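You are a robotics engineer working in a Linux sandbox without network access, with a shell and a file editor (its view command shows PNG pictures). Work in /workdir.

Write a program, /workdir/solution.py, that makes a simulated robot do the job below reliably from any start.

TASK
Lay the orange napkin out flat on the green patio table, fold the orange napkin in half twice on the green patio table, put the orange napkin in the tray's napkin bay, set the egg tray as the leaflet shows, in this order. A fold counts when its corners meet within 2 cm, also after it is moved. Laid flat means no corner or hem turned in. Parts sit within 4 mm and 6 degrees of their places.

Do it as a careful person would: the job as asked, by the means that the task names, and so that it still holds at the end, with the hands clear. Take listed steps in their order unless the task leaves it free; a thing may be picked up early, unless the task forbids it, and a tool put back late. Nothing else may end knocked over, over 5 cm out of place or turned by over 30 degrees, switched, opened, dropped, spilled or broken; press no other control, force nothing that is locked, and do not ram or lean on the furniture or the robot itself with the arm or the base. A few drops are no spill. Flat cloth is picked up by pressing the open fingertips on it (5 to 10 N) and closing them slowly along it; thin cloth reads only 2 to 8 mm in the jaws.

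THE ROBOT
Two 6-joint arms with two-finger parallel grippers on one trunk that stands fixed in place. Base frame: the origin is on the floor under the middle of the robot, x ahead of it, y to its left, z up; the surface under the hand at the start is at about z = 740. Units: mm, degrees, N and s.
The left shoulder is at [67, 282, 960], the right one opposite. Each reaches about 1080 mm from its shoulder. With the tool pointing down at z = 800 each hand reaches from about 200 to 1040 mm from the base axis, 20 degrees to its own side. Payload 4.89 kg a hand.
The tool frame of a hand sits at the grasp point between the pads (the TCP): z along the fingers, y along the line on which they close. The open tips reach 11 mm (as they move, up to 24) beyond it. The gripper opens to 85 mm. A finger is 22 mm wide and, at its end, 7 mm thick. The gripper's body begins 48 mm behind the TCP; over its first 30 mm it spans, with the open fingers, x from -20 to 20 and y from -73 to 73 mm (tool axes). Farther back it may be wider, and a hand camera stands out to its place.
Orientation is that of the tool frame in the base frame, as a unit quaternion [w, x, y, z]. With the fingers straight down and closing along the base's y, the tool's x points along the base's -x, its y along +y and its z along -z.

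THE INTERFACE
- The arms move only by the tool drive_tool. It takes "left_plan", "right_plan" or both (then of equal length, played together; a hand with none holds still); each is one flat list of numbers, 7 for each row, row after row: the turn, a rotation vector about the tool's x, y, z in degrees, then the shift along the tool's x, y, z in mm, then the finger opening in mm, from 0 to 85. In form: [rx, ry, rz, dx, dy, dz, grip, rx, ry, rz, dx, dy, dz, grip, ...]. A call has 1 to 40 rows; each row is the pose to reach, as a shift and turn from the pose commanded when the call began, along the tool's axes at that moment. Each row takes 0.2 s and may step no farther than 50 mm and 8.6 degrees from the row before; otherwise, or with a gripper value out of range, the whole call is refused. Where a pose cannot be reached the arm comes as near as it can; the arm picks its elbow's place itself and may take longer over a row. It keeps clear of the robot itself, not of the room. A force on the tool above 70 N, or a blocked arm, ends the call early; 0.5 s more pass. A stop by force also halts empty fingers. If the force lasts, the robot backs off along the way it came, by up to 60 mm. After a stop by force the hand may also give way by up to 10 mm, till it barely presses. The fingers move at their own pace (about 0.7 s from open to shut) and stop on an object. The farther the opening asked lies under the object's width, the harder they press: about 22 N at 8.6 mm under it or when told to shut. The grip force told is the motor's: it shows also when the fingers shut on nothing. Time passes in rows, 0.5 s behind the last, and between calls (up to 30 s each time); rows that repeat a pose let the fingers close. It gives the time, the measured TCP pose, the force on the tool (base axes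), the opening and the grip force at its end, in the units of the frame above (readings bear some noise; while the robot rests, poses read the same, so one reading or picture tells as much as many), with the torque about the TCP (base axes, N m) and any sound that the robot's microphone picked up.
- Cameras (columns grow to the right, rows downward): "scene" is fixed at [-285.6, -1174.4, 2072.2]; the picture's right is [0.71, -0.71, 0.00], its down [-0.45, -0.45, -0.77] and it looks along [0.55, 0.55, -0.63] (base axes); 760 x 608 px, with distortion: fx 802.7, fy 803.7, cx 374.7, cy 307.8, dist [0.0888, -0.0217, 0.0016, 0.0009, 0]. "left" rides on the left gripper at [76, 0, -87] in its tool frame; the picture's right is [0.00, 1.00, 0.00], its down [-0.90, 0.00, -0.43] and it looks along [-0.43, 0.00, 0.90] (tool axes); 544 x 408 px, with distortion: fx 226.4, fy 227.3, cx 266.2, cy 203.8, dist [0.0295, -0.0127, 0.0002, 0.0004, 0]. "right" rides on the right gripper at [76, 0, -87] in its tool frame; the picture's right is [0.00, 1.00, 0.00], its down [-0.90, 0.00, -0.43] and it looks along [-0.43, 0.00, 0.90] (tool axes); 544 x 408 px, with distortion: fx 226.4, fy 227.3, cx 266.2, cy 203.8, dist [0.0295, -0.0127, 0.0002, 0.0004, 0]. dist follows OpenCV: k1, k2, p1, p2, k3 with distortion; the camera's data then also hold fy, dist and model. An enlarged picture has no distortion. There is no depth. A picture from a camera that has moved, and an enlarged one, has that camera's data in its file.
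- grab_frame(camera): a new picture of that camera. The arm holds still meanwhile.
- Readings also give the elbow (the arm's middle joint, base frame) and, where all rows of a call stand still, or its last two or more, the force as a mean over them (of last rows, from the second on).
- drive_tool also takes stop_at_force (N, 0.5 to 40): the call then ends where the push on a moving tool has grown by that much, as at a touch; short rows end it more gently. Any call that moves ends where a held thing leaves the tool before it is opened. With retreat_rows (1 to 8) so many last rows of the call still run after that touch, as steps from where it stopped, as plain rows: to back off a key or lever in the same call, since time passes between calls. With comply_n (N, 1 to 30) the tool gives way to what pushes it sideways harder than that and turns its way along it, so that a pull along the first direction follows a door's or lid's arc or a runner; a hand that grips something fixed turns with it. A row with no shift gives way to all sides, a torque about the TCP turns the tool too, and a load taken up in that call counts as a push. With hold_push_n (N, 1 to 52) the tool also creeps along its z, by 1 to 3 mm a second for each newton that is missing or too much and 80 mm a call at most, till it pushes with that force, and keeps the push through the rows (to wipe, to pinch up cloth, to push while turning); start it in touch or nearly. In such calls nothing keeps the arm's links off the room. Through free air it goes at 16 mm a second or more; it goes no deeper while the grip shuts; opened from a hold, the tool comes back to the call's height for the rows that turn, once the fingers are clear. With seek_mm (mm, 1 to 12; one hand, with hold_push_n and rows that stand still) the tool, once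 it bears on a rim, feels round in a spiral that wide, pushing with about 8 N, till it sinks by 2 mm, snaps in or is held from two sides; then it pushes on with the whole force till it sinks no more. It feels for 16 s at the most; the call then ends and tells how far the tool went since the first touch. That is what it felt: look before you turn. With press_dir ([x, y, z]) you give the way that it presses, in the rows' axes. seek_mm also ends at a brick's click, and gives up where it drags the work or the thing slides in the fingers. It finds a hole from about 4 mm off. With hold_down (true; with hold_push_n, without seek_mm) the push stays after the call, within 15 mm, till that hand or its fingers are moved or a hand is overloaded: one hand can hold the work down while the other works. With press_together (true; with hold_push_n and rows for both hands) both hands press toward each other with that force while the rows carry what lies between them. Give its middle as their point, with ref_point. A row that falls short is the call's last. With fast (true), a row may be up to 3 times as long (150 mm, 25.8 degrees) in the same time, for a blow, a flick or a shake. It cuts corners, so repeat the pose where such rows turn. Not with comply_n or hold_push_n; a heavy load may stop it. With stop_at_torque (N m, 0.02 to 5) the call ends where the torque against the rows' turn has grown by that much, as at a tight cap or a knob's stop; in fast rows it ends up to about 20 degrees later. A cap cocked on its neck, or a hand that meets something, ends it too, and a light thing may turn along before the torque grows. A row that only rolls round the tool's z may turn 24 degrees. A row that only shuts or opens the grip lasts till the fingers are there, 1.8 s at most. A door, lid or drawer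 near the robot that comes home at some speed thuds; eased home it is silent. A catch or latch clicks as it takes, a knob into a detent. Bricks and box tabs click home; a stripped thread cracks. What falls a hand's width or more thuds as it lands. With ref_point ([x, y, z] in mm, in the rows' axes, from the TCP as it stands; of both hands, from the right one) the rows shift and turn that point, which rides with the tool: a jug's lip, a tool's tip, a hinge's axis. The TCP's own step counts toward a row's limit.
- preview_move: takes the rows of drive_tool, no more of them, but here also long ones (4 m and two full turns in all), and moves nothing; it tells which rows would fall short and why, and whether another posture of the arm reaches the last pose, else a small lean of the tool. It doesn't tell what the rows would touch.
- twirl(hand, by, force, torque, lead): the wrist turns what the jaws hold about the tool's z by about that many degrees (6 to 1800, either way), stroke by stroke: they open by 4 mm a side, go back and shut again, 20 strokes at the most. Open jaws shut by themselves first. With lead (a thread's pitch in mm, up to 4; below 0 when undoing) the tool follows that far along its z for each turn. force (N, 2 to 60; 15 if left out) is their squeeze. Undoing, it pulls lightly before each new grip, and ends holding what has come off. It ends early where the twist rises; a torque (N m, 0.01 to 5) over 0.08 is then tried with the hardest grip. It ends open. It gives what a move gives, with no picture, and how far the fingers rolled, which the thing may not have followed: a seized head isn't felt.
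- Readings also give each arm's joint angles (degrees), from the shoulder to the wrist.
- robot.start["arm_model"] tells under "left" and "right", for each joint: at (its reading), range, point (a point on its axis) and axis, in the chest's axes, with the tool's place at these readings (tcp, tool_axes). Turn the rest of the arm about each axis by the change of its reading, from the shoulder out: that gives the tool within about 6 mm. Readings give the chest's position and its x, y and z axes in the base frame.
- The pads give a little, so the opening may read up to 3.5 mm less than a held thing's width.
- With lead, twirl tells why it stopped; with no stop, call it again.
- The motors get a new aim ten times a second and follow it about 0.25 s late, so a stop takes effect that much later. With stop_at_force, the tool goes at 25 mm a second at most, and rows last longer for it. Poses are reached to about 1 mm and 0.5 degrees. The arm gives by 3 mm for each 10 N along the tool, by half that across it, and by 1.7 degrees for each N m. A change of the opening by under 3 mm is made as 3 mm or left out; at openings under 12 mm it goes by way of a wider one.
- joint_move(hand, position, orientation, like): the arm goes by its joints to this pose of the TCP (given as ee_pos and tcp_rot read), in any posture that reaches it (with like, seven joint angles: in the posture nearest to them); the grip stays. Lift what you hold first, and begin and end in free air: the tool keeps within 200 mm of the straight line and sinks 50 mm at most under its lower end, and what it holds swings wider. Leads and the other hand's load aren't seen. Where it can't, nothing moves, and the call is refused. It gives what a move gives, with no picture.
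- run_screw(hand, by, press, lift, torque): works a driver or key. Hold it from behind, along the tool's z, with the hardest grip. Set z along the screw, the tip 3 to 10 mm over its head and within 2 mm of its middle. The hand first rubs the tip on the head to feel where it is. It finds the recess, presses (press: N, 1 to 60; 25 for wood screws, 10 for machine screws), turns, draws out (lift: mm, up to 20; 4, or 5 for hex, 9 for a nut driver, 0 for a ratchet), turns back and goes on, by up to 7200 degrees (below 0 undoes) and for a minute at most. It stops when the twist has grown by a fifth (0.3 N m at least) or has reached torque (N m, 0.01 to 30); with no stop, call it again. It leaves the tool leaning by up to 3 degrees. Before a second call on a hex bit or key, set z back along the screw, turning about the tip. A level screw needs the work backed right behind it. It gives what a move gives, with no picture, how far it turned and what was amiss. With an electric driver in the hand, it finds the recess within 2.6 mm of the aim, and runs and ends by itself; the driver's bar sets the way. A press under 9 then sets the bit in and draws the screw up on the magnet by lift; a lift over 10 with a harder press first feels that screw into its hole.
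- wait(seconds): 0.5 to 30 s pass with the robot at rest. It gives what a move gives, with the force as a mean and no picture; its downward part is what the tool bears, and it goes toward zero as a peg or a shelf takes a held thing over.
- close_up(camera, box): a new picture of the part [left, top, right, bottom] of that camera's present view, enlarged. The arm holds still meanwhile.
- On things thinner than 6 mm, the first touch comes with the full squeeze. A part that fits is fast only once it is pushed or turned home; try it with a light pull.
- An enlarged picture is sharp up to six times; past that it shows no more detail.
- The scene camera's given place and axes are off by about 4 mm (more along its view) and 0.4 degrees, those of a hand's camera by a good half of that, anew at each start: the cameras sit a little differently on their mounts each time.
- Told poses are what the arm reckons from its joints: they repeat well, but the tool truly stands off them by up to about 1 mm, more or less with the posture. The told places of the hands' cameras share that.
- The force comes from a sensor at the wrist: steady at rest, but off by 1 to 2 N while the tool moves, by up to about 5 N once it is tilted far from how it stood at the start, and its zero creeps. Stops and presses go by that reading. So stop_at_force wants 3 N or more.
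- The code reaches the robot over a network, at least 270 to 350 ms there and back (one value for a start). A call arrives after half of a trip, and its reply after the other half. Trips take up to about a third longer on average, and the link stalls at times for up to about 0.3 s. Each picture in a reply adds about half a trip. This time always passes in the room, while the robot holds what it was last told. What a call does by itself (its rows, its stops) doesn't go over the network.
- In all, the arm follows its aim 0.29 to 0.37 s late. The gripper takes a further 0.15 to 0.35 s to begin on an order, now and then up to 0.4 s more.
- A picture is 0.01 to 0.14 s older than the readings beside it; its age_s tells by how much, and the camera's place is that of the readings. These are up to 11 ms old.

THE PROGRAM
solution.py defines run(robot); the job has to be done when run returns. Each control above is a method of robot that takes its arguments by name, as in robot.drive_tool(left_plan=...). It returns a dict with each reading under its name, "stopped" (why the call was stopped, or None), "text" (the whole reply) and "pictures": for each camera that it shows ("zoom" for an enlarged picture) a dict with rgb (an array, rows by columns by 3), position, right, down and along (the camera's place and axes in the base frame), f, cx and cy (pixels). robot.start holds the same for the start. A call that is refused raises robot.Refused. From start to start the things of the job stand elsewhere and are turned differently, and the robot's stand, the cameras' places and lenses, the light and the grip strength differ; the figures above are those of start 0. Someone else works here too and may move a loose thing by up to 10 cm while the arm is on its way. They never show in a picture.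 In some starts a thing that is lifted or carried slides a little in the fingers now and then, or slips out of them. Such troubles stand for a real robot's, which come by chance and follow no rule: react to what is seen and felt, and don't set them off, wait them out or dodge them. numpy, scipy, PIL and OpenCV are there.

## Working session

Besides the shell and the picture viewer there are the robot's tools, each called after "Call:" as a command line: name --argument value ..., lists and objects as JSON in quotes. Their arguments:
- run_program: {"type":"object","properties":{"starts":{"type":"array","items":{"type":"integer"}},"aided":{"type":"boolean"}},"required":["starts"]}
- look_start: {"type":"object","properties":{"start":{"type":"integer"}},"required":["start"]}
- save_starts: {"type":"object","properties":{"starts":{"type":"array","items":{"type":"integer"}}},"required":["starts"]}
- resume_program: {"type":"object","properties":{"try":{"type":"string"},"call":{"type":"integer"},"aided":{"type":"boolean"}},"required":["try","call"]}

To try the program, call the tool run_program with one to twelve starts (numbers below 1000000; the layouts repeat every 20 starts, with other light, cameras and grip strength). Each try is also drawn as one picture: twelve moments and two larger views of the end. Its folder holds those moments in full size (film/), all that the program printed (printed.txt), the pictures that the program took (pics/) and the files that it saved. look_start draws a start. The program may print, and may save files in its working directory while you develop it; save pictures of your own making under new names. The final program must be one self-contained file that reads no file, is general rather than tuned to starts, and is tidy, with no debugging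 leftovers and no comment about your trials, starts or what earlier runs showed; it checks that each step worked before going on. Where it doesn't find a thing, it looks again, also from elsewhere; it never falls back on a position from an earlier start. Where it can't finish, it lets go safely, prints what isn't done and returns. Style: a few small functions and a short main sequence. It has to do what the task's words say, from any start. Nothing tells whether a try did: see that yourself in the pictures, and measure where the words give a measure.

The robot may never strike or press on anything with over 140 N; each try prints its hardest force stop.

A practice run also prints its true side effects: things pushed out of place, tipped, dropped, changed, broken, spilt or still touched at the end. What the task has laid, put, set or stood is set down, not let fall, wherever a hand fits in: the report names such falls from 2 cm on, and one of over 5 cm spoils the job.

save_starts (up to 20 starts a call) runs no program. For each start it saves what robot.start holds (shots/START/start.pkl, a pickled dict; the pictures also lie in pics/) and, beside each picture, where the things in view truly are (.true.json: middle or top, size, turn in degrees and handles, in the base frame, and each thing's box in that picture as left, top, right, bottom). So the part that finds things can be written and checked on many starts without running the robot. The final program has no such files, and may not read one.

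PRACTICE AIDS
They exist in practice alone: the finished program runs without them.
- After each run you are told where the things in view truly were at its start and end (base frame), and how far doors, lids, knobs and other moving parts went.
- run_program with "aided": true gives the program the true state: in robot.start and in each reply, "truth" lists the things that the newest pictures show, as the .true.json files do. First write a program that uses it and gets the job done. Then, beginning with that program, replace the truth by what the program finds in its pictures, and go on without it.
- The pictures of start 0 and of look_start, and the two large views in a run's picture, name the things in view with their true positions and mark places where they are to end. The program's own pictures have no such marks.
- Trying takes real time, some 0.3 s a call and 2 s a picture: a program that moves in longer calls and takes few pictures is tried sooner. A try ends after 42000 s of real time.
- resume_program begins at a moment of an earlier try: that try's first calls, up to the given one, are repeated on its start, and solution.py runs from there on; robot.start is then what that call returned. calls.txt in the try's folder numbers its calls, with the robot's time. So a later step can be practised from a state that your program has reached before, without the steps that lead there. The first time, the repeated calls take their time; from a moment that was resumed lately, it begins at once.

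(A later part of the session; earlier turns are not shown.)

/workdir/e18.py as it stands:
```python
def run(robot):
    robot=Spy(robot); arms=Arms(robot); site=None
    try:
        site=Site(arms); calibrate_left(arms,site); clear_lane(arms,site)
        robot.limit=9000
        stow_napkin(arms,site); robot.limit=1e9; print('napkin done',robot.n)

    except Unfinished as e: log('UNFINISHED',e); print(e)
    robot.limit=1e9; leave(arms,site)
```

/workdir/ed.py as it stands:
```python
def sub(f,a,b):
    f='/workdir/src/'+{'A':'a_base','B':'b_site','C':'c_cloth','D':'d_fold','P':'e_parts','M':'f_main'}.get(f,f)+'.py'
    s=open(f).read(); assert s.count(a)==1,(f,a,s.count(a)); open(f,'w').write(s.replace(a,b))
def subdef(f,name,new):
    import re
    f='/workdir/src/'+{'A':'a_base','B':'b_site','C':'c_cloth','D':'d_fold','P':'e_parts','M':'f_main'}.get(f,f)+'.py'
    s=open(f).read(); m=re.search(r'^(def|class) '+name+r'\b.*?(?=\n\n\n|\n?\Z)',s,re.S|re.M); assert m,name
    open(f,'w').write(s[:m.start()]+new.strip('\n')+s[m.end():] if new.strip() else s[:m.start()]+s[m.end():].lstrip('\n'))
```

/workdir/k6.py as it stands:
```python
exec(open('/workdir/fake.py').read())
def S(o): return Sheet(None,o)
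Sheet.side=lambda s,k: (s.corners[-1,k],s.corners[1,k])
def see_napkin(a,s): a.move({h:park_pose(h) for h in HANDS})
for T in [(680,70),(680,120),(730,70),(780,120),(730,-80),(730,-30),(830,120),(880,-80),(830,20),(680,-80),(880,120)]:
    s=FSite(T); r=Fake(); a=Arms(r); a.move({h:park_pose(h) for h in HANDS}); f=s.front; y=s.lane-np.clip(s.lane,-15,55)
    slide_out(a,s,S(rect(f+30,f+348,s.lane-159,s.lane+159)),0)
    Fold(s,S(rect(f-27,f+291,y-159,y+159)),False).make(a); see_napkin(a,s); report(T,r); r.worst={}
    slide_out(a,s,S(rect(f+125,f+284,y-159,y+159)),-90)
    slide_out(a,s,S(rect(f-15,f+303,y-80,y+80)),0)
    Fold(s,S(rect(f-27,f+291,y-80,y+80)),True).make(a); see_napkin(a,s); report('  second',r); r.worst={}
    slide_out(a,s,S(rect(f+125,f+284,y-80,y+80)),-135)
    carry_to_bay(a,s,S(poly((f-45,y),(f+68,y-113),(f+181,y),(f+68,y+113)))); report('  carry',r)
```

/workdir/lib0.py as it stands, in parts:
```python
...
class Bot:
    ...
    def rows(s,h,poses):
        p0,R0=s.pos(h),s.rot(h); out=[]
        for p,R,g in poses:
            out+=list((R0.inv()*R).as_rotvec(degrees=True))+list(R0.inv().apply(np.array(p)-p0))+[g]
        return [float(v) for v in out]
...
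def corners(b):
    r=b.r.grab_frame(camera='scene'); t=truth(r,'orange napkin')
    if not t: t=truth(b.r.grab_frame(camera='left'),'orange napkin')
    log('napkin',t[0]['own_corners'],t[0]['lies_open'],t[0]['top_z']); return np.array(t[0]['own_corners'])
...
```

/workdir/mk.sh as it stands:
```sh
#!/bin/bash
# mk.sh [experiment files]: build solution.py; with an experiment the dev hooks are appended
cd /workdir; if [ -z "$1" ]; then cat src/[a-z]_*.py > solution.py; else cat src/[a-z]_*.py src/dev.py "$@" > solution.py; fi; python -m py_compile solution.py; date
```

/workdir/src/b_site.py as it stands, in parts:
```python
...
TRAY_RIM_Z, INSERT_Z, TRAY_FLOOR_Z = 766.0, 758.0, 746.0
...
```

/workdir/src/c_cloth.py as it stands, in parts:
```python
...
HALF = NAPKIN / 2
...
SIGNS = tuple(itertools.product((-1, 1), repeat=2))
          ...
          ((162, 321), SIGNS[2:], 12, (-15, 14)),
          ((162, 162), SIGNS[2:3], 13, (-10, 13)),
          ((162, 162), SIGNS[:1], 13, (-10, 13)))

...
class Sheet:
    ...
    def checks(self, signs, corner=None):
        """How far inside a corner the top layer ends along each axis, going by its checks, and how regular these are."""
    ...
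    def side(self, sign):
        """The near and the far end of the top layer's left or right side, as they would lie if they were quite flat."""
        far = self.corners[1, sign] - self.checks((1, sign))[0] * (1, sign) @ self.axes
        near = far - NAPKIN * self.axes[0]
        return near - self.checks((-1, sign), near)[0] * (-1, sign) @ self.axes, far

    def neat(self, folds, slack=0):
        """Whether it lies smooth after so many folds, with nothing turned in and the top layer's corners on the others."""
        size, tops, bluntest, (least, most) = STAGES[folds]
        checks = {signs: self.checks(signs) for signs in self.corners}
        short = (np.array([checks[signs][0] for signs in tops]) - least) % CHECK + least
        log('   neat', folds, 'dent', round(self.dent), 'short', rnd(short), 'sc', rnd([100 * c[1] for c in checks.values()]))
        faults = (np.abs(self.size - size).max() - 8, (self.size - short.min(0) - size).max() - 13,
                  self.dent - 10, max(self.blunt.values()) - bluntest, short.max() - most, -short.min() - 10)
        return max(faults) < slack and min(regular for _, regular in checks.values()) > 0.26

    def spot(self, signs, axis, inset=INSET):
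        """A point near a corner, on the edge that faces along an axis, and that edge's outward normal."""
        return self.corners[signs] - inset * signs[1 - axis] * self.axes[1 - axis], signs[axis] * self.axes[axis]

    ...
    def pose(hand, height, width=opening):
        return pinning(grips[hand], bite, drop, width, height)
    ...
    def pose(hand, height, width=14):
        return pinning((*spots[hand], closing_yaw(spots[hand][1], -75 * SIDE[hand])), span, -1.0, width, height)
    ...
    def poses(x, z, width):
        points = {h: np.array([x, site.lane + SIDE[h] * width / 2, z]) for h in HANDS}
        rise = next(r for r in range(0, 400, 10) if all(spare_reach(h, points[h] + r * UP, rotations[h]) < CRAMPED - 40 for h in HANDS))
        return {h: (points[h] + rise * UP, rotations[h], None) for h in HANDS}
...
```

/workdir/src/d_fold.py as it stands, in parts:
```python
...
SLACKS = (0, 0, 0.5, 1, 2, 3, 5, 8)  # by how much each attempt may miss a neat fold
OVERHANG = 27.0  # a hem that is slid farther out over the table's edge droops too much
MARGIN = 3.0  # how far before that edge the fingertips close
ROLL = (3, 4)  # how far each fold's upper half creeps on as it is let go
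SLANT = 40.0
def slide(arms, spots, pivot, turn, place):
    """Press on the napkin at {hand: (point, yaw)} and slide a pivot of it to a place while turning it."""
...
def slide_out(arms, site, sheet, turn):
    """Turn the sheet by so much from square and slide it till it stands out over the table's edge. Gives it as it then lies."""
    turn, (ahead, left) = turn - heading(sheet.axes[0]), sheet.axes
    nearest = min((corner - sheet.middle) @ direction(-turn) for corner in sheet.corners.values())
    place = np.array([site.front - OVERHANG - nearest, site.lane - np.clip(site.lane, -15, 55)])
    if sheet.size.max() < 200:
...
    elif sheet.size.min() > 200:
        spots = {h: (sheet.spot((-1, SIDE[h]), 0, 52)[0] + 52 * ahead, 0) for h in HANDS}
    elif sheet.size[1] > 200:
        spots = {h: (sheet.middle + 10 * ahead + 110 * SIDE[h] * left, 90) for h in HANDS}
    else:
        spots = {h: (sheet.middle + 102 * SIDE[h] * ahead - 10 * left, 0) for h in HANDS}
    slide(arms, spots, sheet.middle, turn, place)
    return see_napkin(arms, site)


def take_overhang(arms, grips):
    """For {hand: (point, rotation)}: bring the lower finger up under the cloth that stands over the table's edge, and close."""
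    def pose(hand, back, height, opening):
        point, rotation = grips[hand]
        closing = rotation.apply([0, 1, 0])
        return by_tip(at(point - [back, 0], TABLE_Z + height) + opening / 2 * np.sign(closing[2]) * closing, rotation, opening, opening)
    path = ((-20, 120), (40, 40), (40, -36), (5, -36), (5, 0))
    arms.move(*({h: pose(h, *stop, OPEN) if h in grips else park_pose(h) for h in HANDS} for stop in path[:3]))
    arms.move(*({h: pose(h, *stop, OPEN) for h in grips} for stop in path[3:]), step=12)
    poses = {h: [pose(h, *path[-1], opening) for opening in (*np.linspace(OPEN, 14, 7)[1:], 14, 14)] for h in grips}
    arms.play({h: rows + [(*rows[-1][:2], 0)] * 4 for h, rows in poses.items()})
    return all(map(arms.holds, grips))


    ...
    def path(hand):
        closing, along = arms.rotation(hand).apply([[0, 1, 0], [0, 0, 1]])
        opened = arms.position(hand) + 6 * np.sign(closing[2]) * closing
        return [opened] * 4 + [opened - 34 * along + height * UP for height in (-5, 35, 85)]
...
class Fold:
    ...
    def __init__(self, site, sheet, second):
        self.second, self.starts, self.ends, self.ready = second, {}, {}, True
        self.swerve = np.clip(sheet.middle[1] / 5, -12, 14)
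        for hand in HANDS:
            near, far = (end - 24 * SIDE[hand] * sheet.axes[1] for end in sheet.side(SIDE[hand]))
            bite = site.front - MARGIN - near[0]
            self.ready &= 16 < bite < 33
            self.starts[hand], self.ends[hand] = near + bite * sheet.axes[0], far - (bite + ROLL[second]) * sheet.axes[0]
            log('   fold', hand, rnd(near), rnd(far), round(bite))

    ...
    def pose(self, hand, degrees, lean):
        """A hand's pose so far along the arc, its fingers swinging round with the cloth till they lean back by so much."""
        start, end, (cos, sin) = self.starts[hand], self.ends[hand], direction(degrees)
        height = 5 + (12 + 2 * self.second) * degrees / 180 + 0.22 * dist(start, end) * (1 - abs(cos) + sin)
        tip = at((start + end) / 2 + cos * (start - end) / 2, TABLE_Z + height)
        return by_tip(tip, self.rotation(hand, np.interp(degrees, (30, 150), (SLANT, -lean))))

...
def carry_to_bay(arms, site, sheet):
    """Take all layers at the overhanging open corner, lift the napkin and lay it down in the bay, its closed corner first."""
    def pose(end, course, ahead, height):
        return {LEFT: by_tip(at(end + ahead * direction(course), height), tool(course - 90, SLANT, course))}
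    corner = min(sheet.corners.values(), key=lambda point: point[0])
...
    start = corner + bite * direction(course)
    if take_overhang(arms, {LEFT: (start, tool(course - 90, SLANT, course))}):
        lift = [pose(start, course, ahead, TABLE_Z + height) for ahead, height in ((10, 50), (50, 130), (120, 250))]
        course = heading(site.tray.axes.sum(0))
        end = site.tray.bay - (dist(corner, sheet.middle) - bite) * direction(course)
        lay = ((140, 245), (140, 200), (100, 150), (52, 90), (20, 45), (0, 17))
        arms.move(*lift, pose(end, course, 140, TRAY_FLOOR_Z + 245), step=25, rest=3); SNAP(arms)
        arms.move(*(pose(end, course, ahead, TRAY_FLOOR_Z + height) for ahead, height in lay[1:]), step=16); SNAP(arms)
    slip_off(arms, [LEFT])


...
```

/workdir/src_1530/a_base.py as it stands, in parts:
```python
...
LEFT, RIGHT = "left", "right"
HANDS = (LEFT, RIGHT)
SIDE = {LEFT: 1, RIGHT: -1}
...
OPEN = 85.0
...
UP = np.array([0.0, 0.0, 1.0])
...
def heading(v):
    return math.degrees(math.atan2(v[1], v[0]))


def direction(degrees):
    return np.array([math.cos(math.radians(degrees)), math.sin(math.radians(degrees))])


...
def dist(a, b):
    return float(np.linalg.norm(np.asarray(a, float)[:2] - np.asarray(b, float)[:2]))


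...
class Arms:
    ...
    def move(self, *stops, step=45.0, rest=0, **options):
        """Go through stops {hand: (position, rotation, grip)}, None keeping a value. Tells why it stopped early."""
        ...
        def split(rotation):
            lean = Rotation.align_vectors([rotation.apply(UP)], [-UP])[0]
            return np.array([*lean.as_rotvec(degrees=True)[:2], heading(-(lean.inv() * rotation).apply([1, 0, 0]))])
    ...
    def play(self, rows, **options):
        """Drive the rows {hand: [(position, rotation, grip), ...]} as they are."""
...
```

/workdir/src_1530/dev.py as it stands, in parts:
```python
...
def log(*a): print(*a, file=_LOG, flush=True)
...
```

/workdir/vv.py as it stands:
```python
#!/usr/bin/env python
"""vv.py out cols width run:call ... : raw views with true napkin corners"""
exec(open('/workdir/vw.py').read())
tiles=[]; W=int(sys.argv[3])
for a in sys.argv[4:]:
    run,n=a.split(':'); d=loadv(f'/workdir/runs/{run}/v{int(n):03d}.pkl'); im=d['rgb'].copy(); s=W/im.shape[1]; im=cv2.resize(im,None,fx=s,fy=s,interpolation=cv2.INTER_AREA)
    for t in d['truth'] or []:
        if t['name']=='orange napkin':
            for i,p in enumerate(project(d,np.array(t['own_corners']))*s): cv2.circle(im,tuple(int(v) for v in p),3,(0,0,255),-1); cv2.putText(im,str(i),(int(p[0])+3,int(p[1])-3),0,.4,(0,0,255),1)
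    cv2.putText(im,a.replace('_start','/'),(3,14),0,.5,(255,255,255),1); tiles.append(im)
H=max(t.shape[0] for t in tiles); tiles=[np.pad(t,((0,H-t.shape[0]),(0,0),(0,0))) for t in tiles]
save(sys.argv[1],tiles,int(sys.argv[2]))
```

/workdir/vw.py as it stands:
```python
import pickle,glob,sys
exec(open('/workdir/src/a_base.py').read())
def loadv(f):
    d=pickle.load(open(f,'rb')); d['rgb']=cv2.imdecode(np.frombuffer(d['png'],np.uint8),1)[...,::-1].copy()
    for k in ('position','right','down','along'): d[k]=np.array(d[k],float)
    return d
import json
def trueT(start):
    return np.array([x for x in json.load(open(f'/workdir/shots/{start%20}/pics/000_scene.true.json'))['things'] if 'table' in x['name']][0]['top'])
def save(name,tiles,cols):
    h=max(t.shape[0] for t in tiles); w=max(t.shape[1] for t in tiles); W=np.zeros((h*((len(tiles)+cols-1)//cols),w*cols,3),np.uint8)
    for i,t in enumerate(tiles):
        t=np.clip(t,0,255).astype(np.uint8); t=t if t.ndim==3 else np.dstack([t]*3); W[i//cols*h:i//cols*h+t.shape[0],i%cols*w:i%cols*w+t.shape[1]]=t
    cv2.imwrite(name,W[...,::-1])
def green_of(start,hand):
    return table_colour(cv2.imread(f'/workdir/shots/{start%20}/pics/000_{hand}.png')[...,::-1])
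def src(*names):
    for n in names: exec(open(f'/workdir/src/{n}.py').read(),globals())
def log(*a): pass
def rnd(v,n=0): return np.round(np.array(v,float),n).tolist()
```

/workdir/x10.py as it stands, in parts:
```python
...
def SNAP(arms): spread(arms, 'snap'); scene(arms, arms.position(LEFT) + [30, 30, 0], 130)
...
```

```bash
cd /workdir; cut -c1-190 runs/038_start68/log.txt | grep -v "bring\|release\|touch_down\|__init__" | sed 's/ r=[0-9]*//; s/, /,/g' | head -80; rm v/a.png; ./vv.py v/a.png 4 380 $(ls runs/038_start68/v0*.pkl | tail -12 | sed 's/.*v0*\([0-9]*\).pkl/038_start68:\1/')
```

```text
#4 feel_front t=262.7 L[432.0,480.7,1060.2] F[0.5,-1.1,-0.6] w84.7 g0.2 R[399.3,30.2,750.3] F[-0.4,0.4,0.2] w0.0 g29.8  [[768,-37,750],[459,-32,751],[456,278,741],[765,
#5 feel_front t=265.0 R[409.0,29.7,749.9] F[-1.2,-0.3,-0.1] w0.0 g29.8 STOP stopped in row 8 (right hand): touch [[768,-37,750],[459,-32,751],[456,278,741],[765,266,754]]
   front 425 420.0
#6 feel_front t=269.5 R[431.1,-479.0,1061.7] F[-0.3,0.1,0.2] w85.2 g0.1  [[768,-37,750],[459,-32,751],[456,278,741],[765,266,754]]
#8 see_napkin close_up [[768,-37,750],[459,-32,751],[456,278,741],[765,266,754]] 0.99 754.0
   sheet [318,318] area 0.992 gap 8 blunt [5,1,1,6] turn 0 [[453,-43],[453,275],[768,-40],[768,273]]
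#9 slide t=277.6 L[505.0,222.9,790.4] F[0.1,-0.7,-0.2] w56.4 g0.0 R[502.7,8.9,789.5] F[0.2,-0.3,0.6] w55.9 g0.1  [[768,-37,750],[459,-32,751],[456,278,741],[765,266,7
#13 slide t=287.1 L[445.9,182.2,760.4] F[2.0,0.5,4.4] w56.9 g1.3 R[445.6,-31.9,760.7] F[0.9,1.2,4.7] w56.4 g0.3  [[711,-77,750],[399,-72,746],[399,238,730],[707,231,7
#14 slide t=288.8 L[445.1,182.0,858.1] F[0.5,-0.9,-0.2] w56.9 g0.0 R[445.1,-32.7,858.4] F[-0.2,0.5,0.2] w55.9 g0.1  [[710,-77,750],[399,-73,740],[400,238,728],[706,230
#16 see_napkin close_up [[710,-77,750],[399,-73,740],[400,238,728],[706,230,755]] 0.97 755.0
   sheet [310,318] area 0.946 gap 10 blunt [8,5,1,7] turn 0 [[400,-82],[406,234],[710,-81],[710,236]]
   fold left [389,212] [708,214] 28
   fold right [393,-56] [712,-53] 24
#17 take_overhang t=297.7 L[403.1,209.6,738.4] F[0.0,2.1,-0.3] w85.2 g0.1 R[402.2,-60.1,740.6] F[0.6,-0.6,2.3] w84.7 g0.0  [[710,-77,750],[399,-73,740],[400,238,728],[7
#18 take_overhang t=300.1 L[437.7,209.2,775.9] F[-0.3,1.1,-1.3] w85.2 g0.1 R[437.1,-58.6,774.8] F[-0.4,-0.7,1.6] w84.7 g0.1  [[710,-77,750],[407,-67,762],[400,235,758],
#19 take_overhang t=308.4 L[401.9,206.1,763.6] F[0.1,2.4,0.7] w1.7 g38.6 R[402.1,-61.8,763.0] F[0.2,-0.8,2.1] w1.7 g11.4  [[708,-78,750],[405,-71,760],[405,234,761],[70
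#20 make t=314.7 L[691.1,208.5,775.7] F[-0.8,-3.0,0.4] w1.7 g39.2 R[699.1,-59.7,776.1] F[0.0,-0.3,-1.1] w1.7 g10.4  [[709,-78,750],[697,-69,773],[690,236,773],[707,23
#21 slip_off t=316.6 L[686.0,208.3,779.0] F[-0.6,-2.7,0.6] w23.5 g0.0 R[693.2,-60.5,779.5] F[0.6,-0.4,-1.8] w23.5 g0.1  [[709,-78,750],[700,-67,769],[694,236,770],[707
#22 slip_off t=319.3 L[704.8,200.6,891.9] F[-0.7,-2.5,0.3] w23.5 g0.1 R[713.7,-67.5,892.2] F[-0.3,-0.2,-1.8] w23.5 g0.0  [[711,-78,748],[708,-71,747],[700,241,748],[70
#26 see_napkin close_up [[711,-78,748],[708,-71,747],[700,241,748],[709,232,752]] 0.51 754.0
   sheet [160,326] area 0.503 gap 9 blunt [3,2,1,9] turn 0 [[554,-86],[551,239],[710,-81],[710,240]]
   neat 1 dent 5 short [[0,6],[9,-2]] sc [34,34,34,35]
#27 slide t=333.6 L[640.4,187.0,790.2] F[0.3,-1.0,0.1] w56.4 g0.0 R[640.1,-32.6,790.1] F[-0.2,-0.1,0.6] w55.2 g0.1  [[711,-78,748],[708,-71,747],[700,241,748],[709,23
#31 slide t=346.3 L[667.2,65.8,760.7] F[0.4,0.8,5.9] w56.9 g1.2 R[445.6,64.0,761.3] F[0.8,-1.9,5.5] w55.7 g1.0  [[402,-9,746],[408,-4,745],[722,6,748],[713,-2,752]]
#32 slide t=348.0 L[666.0,64.9,857.7] F[0.6,-1.2,-1.0] w56.4 g0.1 R[445.4,64.4,859.2] F[0.2,0.4,0.1] w55.2 g0.0  [[402,-9,746],[407,-4,745],[721,6,748],[712,-2,753]]
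#34 see_napkin close_up [[402,-9,746],[407,-4,745],[721,6,748],[712,-2,753]] 0.5 754.0
   sheet [325,161] area 0.496 gap 11 blunt [2,6,8,3] turn 0 [[406,-12],[394,144],[720,-9],[718,150]]
   fold left [397,123] [717,134] 20
   fold right [403,13] [721,24] 14
#35 slide t=356.5 L[658.9,61.0,789.3] F[0.0,-1.0,0.1] w55.9 g0.0 R[454.9,59.1,791.0] F[-0.1,0.1,0.5] w55.9 g0.1  [[402,-9,746],[407,-4,745],[721,6,748],[712,-2,753]]
#39 slide t=364.2 L[657.5,64.5,760.9] F[-0.7,-1.7,6.9] w56.4 g1.6 R[453.7,64.8,761.4] F[1.1,-1.1,4.2] w56.4 g0.6  [[399,-2,745],[405,3,744],[719,10,748],[710,2,753]]
#40 slide t=365.9 L[657.5,64.7,858.4] F[0.1,-1.0,-0.6] w55.9 g0.0 R[453.8,64.7,859.6] F[-0.1,-0.3,0.0] w55.9 g0.1  [[399,-2,745],[405,3,744],[719,10,748],[710,2,752]
#42 see_napkin close_up [[399,-2,745],[405,3,744],[719,10,748],[710,2,752]] 0.51 754.0
   sheet [325,161] area 0.496 gap 12 blunt [2,6,9,2] turn 0 [[404,-5],[394,150],[718,-5],[716,154]]
   fold left [395,130] [715,139] 22
   fold right [401,20] [720,29] 16
#43 slide t=374.4 L[658.3,64.7,790.3] F[0.2,-0.7,0.5] w55.9 g0.0 R[452.5,64.1,787.9] F[0.3,0.1,0.7] w55.2 g0.1  [[399,-2,745],[405,3,744],[719,10,748],[710,2,752]]
#47 slide t=382.1 L[657.7,64.9,760.9] F[1.3,-0.3,3.8] w56.4 g0.9 R[454.0,64.9,761.4] F[0.1,1.0,4.7] w55.2 g0.7  [[400,-3,744],[405,2,743],[719,10,748],[710,2,752]]
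#48 slide t=383.7 L[657.5,64.9,858.3] F[0.1,-0.7,-1.0] w56.4 g0.1 R[453.6,64.7,859.2] F[-0.4,0.2,0.3] w55.2 g0.1  [[400,-4,743],[405,2,743],[719,10,748],[710,2,752]]
#50 see_napkin close_up [[400,-4,743],[405,2,743],[719,10,748],[710,2,752]] 0.51 754.0
   sheet [325,162] area 0.496 gap 11 blunt [2,6,9,2] turn 0 [[404,-7],[394,149],[719,-6],[716,154]]
   fold left [396,128] [715,138] 21
   fold right [401,19] [719,28] 16
#51 slide t=392.3 L[660.2,64.9,789.5] F[0.2,-0.4,-0.5] w55.9 g0.0 R[452.9,63.6,790.4] F[-0.1,-0.1,0.4] w55.9 g0.1  [[400,-4,743],[405,2,743],[719,10,748],[710,2,752]
#55 slide t=400.0 L[657.9,64.8,760.7] F[0.7,-1.6,4.5] w56.4 g0.8 R[453.2,64.7,761.4] F[1.1,-0.4,4.9] w56.4 g1.3  [[402,-5,731],[407,2,735],[719,10,748],[710,2,753]]
#56 slide t=401.6 L[657.7,65.3,858.7] F[0.1,-0.9,-0.5] w56.4 g0.0 R[452.8,64.7,859.3] F[-0.2,0.2,-0.4] w55.9 g0.1  [[402,-5,731],[407,1,735],[719,10,748],[710,2,753]
#58 see_napkin close_up [[402,-5,731],[407,1,735],[719,10,748],[710,2,753]] 0.5 754.0
   sheet [324,161] area 0.491 gap 18 blunt [5,7,8,2] turn 0 [[408,-7],[393,150],[718,-5],[715,154]]
   fold left [395,130] [715,138] 22
   fold right [399,20] [719,28] 18
#59 take_overhang t=411.0 L[401.7,128.6,740.5] F[0.0,2.1,-0.4] w83.3 g0.1 R[402.1,13.3,748.2] F[0.3,-0.8,1.7] w85.2 g0.0  [[402,-5,731],[407,1,735],[719,10,748],[710,
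#60 take_overhang t=413.5 L[437.1,129.8,775.2] F[0.6,2.2,-0.7] w83.3 g0.0 R[437.9,14.7,774.3] F[0.3,-1.2,1.4] w85.2 g0.1  [[404,-4,752],[408,3,753],[719,10,748],[710,
#61 take_overhang t=421.8 L[402.0,130.4,763.8] F[0.3,1.3,0.9] w2.4 g10.2 R[403.4,7.7,763.3] F[1.3,-1.0,5.6] w2.9 g8.1  [[408,-2,758],[408,4,758],[716,10,748],[708,2,
#62 make t=428.4 L[701.3,137.8,778.1] F[0.1,-2.4,1.9] w2.4 g9.8 R[709.2,16.7,773.7] F[0.1,-0.4,-1.1] w2.4 g6.5  [[706,7,770],[705,13,767],[716,10,748],[707,2,753]]
#63 slip_off t=430.2 L[696.8,138.2,780.9] F[0.0,-2.6,0.6] w24.5 g0.1 R[704.0,16.4,776.9] F[0.7,-0.6,-1.3] w24.5 g0.1  [[709,7,766],[707,14,765],[716,10,748],[708,2,7
#64 slip_off t=432.9 L[715.8,137.7,895.0] F[0.1,-3.2,0.9] w24.5 g0.0 R[721.0,0.4,886.9] F[0.5,-0.6,-1.7] w24.5 g0.0  [[718,6,748],[718,13,749],[716,9,746],[709,0,750
#68 see_napkin close_up [[718,6,748],[718,13,749],[716,9,746],[709,0,750]] 0.27 766.0
   sheet [165,165] area 0.26 gap 9 blunt [3,3,8,4] turn 0 [[554,-6],[554,159],[718,-5],[713,157]]
   neat 2 dent 4 short [[6,10]] sc [35,34,34,34]
#69 slide t=446.8 L[635.0,78.5,789.8] F[0.5,-0.8,0.1] w55.9 g0.0 R[430.4,-480.2,1059.9] F[-0.1,0.2,0.2] w85.2 g0.0  [[718,6,748],[718,13,749],[716,9,746],[709,0,750]
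#71 slide t=458.6 L[496.1,74.3,761.5] F[2.0,-0.6,5.0] w56.4 g0.7  [[390,64,740],[393,60,742],[393,64,734],[391,74,739]]
#72 slide t=460.3 L[495.6,74.6,859.3] F[0.3,-0.3,-1.0] w55.9 g0.1  [[390,65,738],[393,61,741],[393,64,734],[390,75,739]]
#74 see_napkin close_up [[390,65,738],[393,61,741],[393,64,734],[390,75,739]] 0.27 766.0
   sheet [165,166] area 0.257 gap 16 blunt [16,4,5,4] turn -43 [[377,64],[490,184],[495,-45],[610,71]]
#75 take_overhang t=468.8 L[402.0,68.2,739.1] F[-0.1,1.7,0.3] w82.8 g0.1 R[430.0,-480.0,1060.0] F[0.0,0.2,-0.2] w85.2 g0.1  [[390,65,738],[393,61,741],[393,64,734],[39
#76 take_overhang t=471.1 L[437.3,65.9,775.9] F[0.2,2.0,-0.6] w82.8 g0.0  [[394,66,766],[400,61,763],[398,64,762],[397,77,765]]
#77 take_overhang t=475.0 L[402.3,65.2,764.6] F[0.7,1.9,2.3] w3.1 g39.1  [[399,67,770],[403,61,765],[402,65,765],[401,78,765]]
#78 carry_to_bay t=482.9 L[735.4,489.5,1005.7] F[-0.7,0.2,-1.0] w2.9 g39.2  [[731,489,1011],[738,487,1006],[736,489,1006],[726,497,1006]]
#79 scene close_up [[731,489,1011],[738,487,1006],[736,489,1006],[726,497,1006]] 0.1 1011.0
#80 carry_to_bay t=488.5 L[633.6,392.2,782.8] F[0.0,1.1,-0.3] w2.9 g38.4  [[630,392,788],[637,390,783],[634,392,783],[624,400,783]]
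#81 scene close_up [[630,392,788],[636,390,783],[634,392,783],[624,400,783]] 0.25 788.0
#82 slip_off t=490.9 L[636.0,395.5,786.5] F[-1.0,0.8,-0.9] w24.0 g0.1  [[630,392,786],[638,391,782],[633,391,781],[624,401,784]]
#83 slip_off t=493.6 L[621.9,379.7,897.8] F[-0.5,1.4,-1.5] w24.0 g0.0  [[620,381,752],[626,380,754],[623,379,751],[613,385,757]]
#87 see_bay close_up [[620,381,752],[626,380,754],[623,379,751],[613,385,757]] 0.26 772.0
   sheet [163,160] area 0.248 gap 9 blunt [7,4,8,4] turn -2 [[608,375],[614,534],[771,369],[776,528]]
   neat 3 dent 11 short [[8,5]] sc [34,34,34,32]
#88 run t=504.4 L[429.8,478.3,1059.6] F[0.6,-0.4,-0.1] w85.2 g0.1 R[429.9,-480.3,1060.2] F[-0.1,0.3,0.1] w85.2 g0.0  [[620,381,752],[626,380,754],[623,379,751],[613,3
#89 scene close_up [[620,381,752],[626,380,754],[623,379,751],[613,385,757]] 0.26 772.0
```

View /workdir/v/a.png

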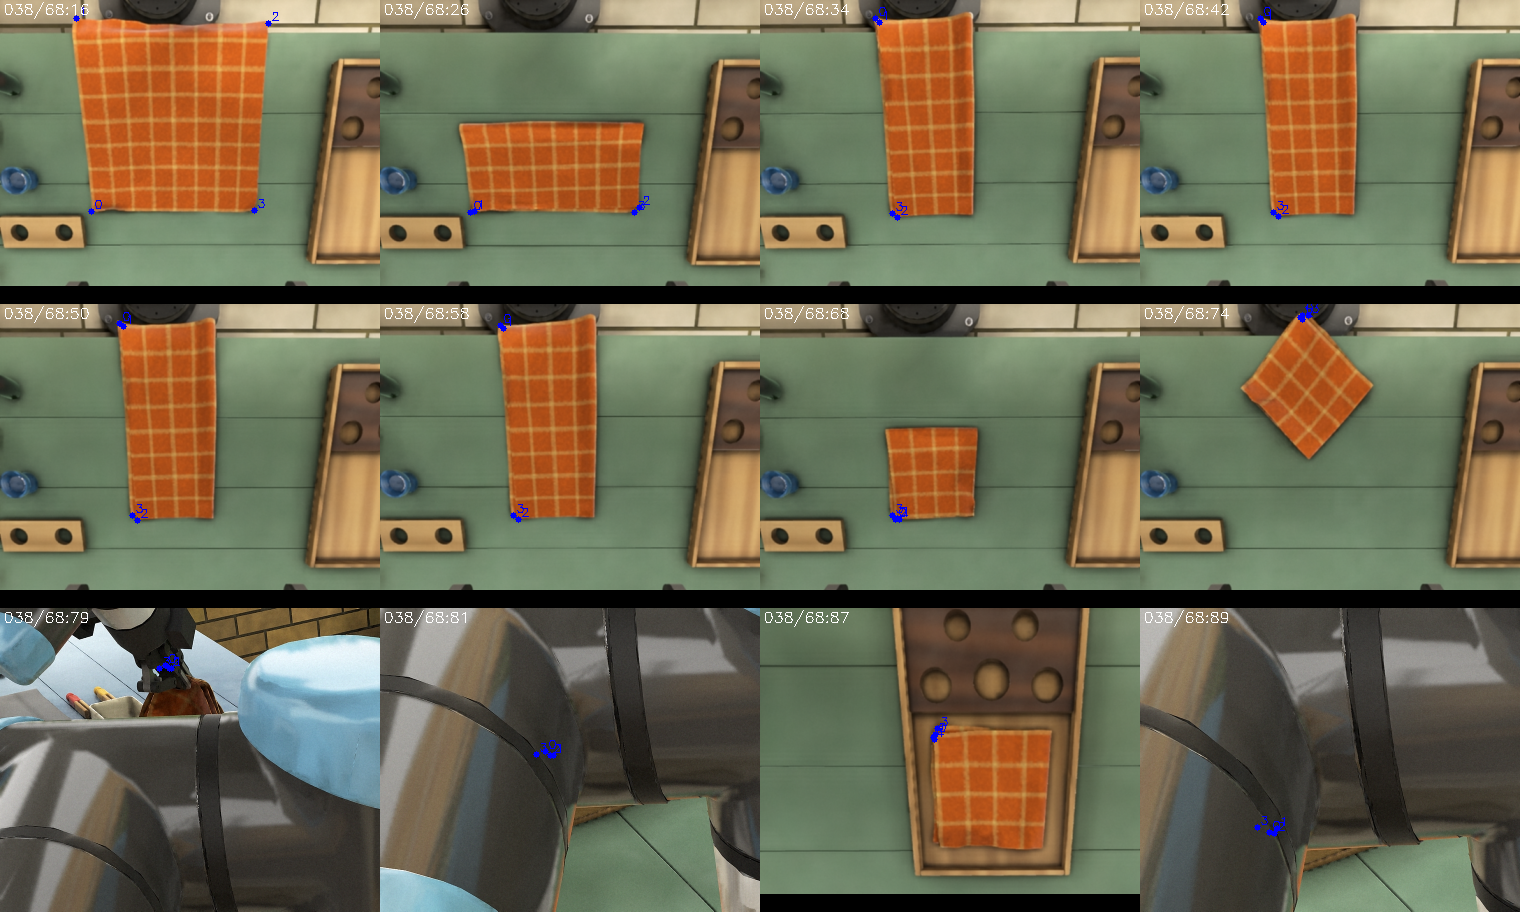

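```bash
cd /workdir && cat > /tmp/e.py <<'EOF'
from ed import *
sub('C','''        return near - self.checks((-1, sign), near)[0] * (-1, sign) @ self.axes, far''','''        return near - self.checks((-1, sign), near)[0][1] * sign * self.axes[1], far''')
sub('D','''    turn, (ahead, left) = turn - heading(sheet.axes[0]), sheet.axes
    nearest = min((corner - sheet.middle) @ direction(-turn) for corner in sheet.corners.values())
    place = np.array([site.front - OVERHANG - nearest, site.lane - np.clip(site.lane, -15, 55)])
    if sheet.size.max() < 200:
        spots, place = {LEFT: (sheet.middle, -turn / 2)}, place - [14, 0]
    elif sheet.size.min() > 200:
        spots = {h: (sheet.spot((-1, SIDE[h]), 0, 52)[0] + 52 * ahead, 0) for h in HANDS}
    elif sheet.size[1] > 200:
        spots = {h: (sheet.middle + 10 * ahead + 110 * SIDE[h] * left, 90) for h in HANDS}
    else:
        spots = {h: (sheet.middle + 102 * SIDE[h] * ahead - 10 * left, 0) for h in HANDS}
    slide(arms, spots, sheet.middle, turn, place)
''','''    (ahead, left), (long, wide), middle, radius = sheet.axes, sheet.size > 1.5 * HALF, sheet.middle, HALF
    if long:
        middle = middle + ((sheet.side(1)[1] + sheet.side(-1)[1]) / 2 - HALF * ahead - middle) @ ahead * ahead
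        spots = {h: (middle + (106 * (SIDE[h] * left - ahead) if wide else 102 * SIDE[h] * ahead - 10 * left), 0) for h in HANDS}
    elif wide:
        spots = {h: (middle + 10 * ahead + 110 * SIDE[h] * left, 90) for h in HANDS}
    else:
        spots, radius = {LEFT: (middle, -turn / 2)}, 102
    place = np.array([site.front - OVERHANG + radius, site.lane - np.clip(site.lane, -15, 55)])
    slide(arms, spots, middle, turn - heading(ahead), place)
''')
sub('D','OVERHANG = 27.0','OVERHANG = 26.0')
sub('D','ROLL = (3, 4)','ROLL = (3, 5)')
sub('D','16 < bite < 33','15 < bite < 30')
sub('D','''    poses = {h: [pose(h, *path[-1], opening) for opening in (*np.linspace(OPEN, 14, 7)[1:], 14, 14)] for h in grips}
    arms.play({h: rows + [(*rows[-1][:2], 0)] * 4 for h, rows in poses.items()})
''','''    narrow = {h: [pose(h, *path[-1], opening) for opening in (*np.linspace(OPEN, 14, 7)[1:], 14, 14)] for h in grips}
    arms.play({h: rows + [(rows[-1][0] + UP, rows[-1][1], 0)] * 5 for h, rows in narrow.items()})
''')
sub('D','height = 5 + (12 + 2 * self.second)','height = 6 + (11 + 2 * self.second)')
sub('D','end = site.tray.bay - (dist(corner, sheet.middle) - bite) * direction(course)','end = site.tray.bay - (dist(start, sheet.middle) - 5) * direction(course)')
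sub('D','''    course, bite = heading(sheet.middle - corner), site.front - MARGIN - corner[0]
    start = corner + bite * direction(course)
''','''    course = heading(sheet.middle - corner)
    start = corner + (site.front - MARGIN - corner[0]) * direction(course)
''')
sub('D','''        arms.move(*lift, pose(end, course, 140, TRAY_FLOOR_Z + 245), step=25, rest=3); SNAP(arms)
        arms.move(*(pose(end, course, ahead, TRAY_FLOOR_Z + height) for ahead, height in lay[1:]), step=16); SNAP(arms)
''','''        if not arms.move(*lift, pose(end, course, 140, TRAY_FLOOR_Z + 245), step=25, rest=3):
            arms.move(*(pose(end, course, ahead, TRAY_FLOOR_Z + height) for ahead, height in lay), step=16)
''')
sub('D','lay = ((140, 245), (140, 200)','lay = ((140, 200)')
sub('C','''((162, 162), SIGNS[2:3], 13, (-10, 13)),
          ((162, 162), SIGNS[:1], 13, (-10, 13)))''','''((162, 162), SIGNS[2:3], 14, (-12, 14)),
          ((162, 162), SIGNS[:1], 14, (-12, 14)))''')
sub('C','self.dent - 10,','self.dent - 10 - 2 * folds,')
EOF
PYTHONPATH=. python /tmp/e.py
sed -i 's/clear_lane(arms,site)$/clear_lane(arms,site); feel_front(arms,site)/; s/limit=9000/limit=5400/' e18.py; cat e18.py | head -5
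python k6.py | tr '\n' ' '
cat > dec4.py <<'EOF'
#!/usr/bin/env python
"""dec4.py [-a] RUNDIRS: the neat checks beside the true corner gaps"""
import sys,re,json,numpy as np,itertools
flat='-a' in sys.argv
for d in [a for a in sys.argv[1:] if a!='-a']:
    L=open(d+'/log.txt').read().split('\n'); print('==',d.split('/')[-1],*[l.strip() for l in L if l.startswith(('   front','UNFIN'))],L[-2].split()[0],*re.findall(r'r=\d+',L[-2]))
    c=None; extra=[]
    for l in L:
        m=re.search(r'\[\[-?\d+, -?\d+, \d+\].*?\]\]',l)
        if l.startswith('#'):
            n=l.split()[0]
            if m: c=np.array(json.loads(m.group(0)))
            if 'STOP' in l and 'touch' not in l.split('STOP')[1]: extra.append(f"{n}{l.split()[1]}:{l.split('STOP')[1][1:60]}")
            if l.split()[1]=='take_overhang' and re.search(r' w[0-9]\.',l): extra.append('w'+','.join(re.findall(r' w([\d.]+)',l)))
        if l.startswith('   fold'): extra.append('b'+l.split()[-1])
        if l.startswith('   sheet'): sh=re.sub(r'area|gap|turn.*|,','',l[9:])
        if l.startswith('   neat'):
            k=int(l.split()[1]); D=np.linalg.norm(c[:,None]-c[None],axis=2)
            if k==0:
                if not flat: last=n; continue
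                t='z'+str(c[:,2]-740)
            elif k==1:
                p=min((((0,1),(2,3)),((0,3),(1,2)),((0,2),(1,3))),key=lambda p:max(D[a] for a in p)); p=sorted(p,key=lambda a:c[a[0],1])
                t=f"flat{last} "+' '.join(f"{D[a]:.0f}{np.abs(c[a[0]]-c[a[1]])}" for a in p)
            else: t=f"**{D.max():.0f}{np.ptp(c,axis=0)}"
            print(' ',n,k,t,'|',sh,re.sub(r',| sc.*','',l[10:]),*extra); extra=[]
    if extra: print('   ',*extra)
EOF
chmod +x dec4.py; ./mk.sh e18.py; cp -r src src_1620
```

```text
def run(robot):
    robot=Spy(robot); arms=Arms(robot); site=None
    try:
        site=Site(arms); calibrate_left(arms,site); clear_lane(arms,site); feel_front(arms,site)
        robot.limit=5400
(680, 70)   second   carry (680, 120)   second   carry (730, 70)   second   carry (780, 120)   second   carry (730, -80)   second   carry (730, -30)   second   carry (830, 120)   second   carry (880, -80)   second   carry (830, 20)   second   carry (680, -80)   second   carry (880, 120)   second   carry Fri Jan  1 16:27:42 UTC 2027
```

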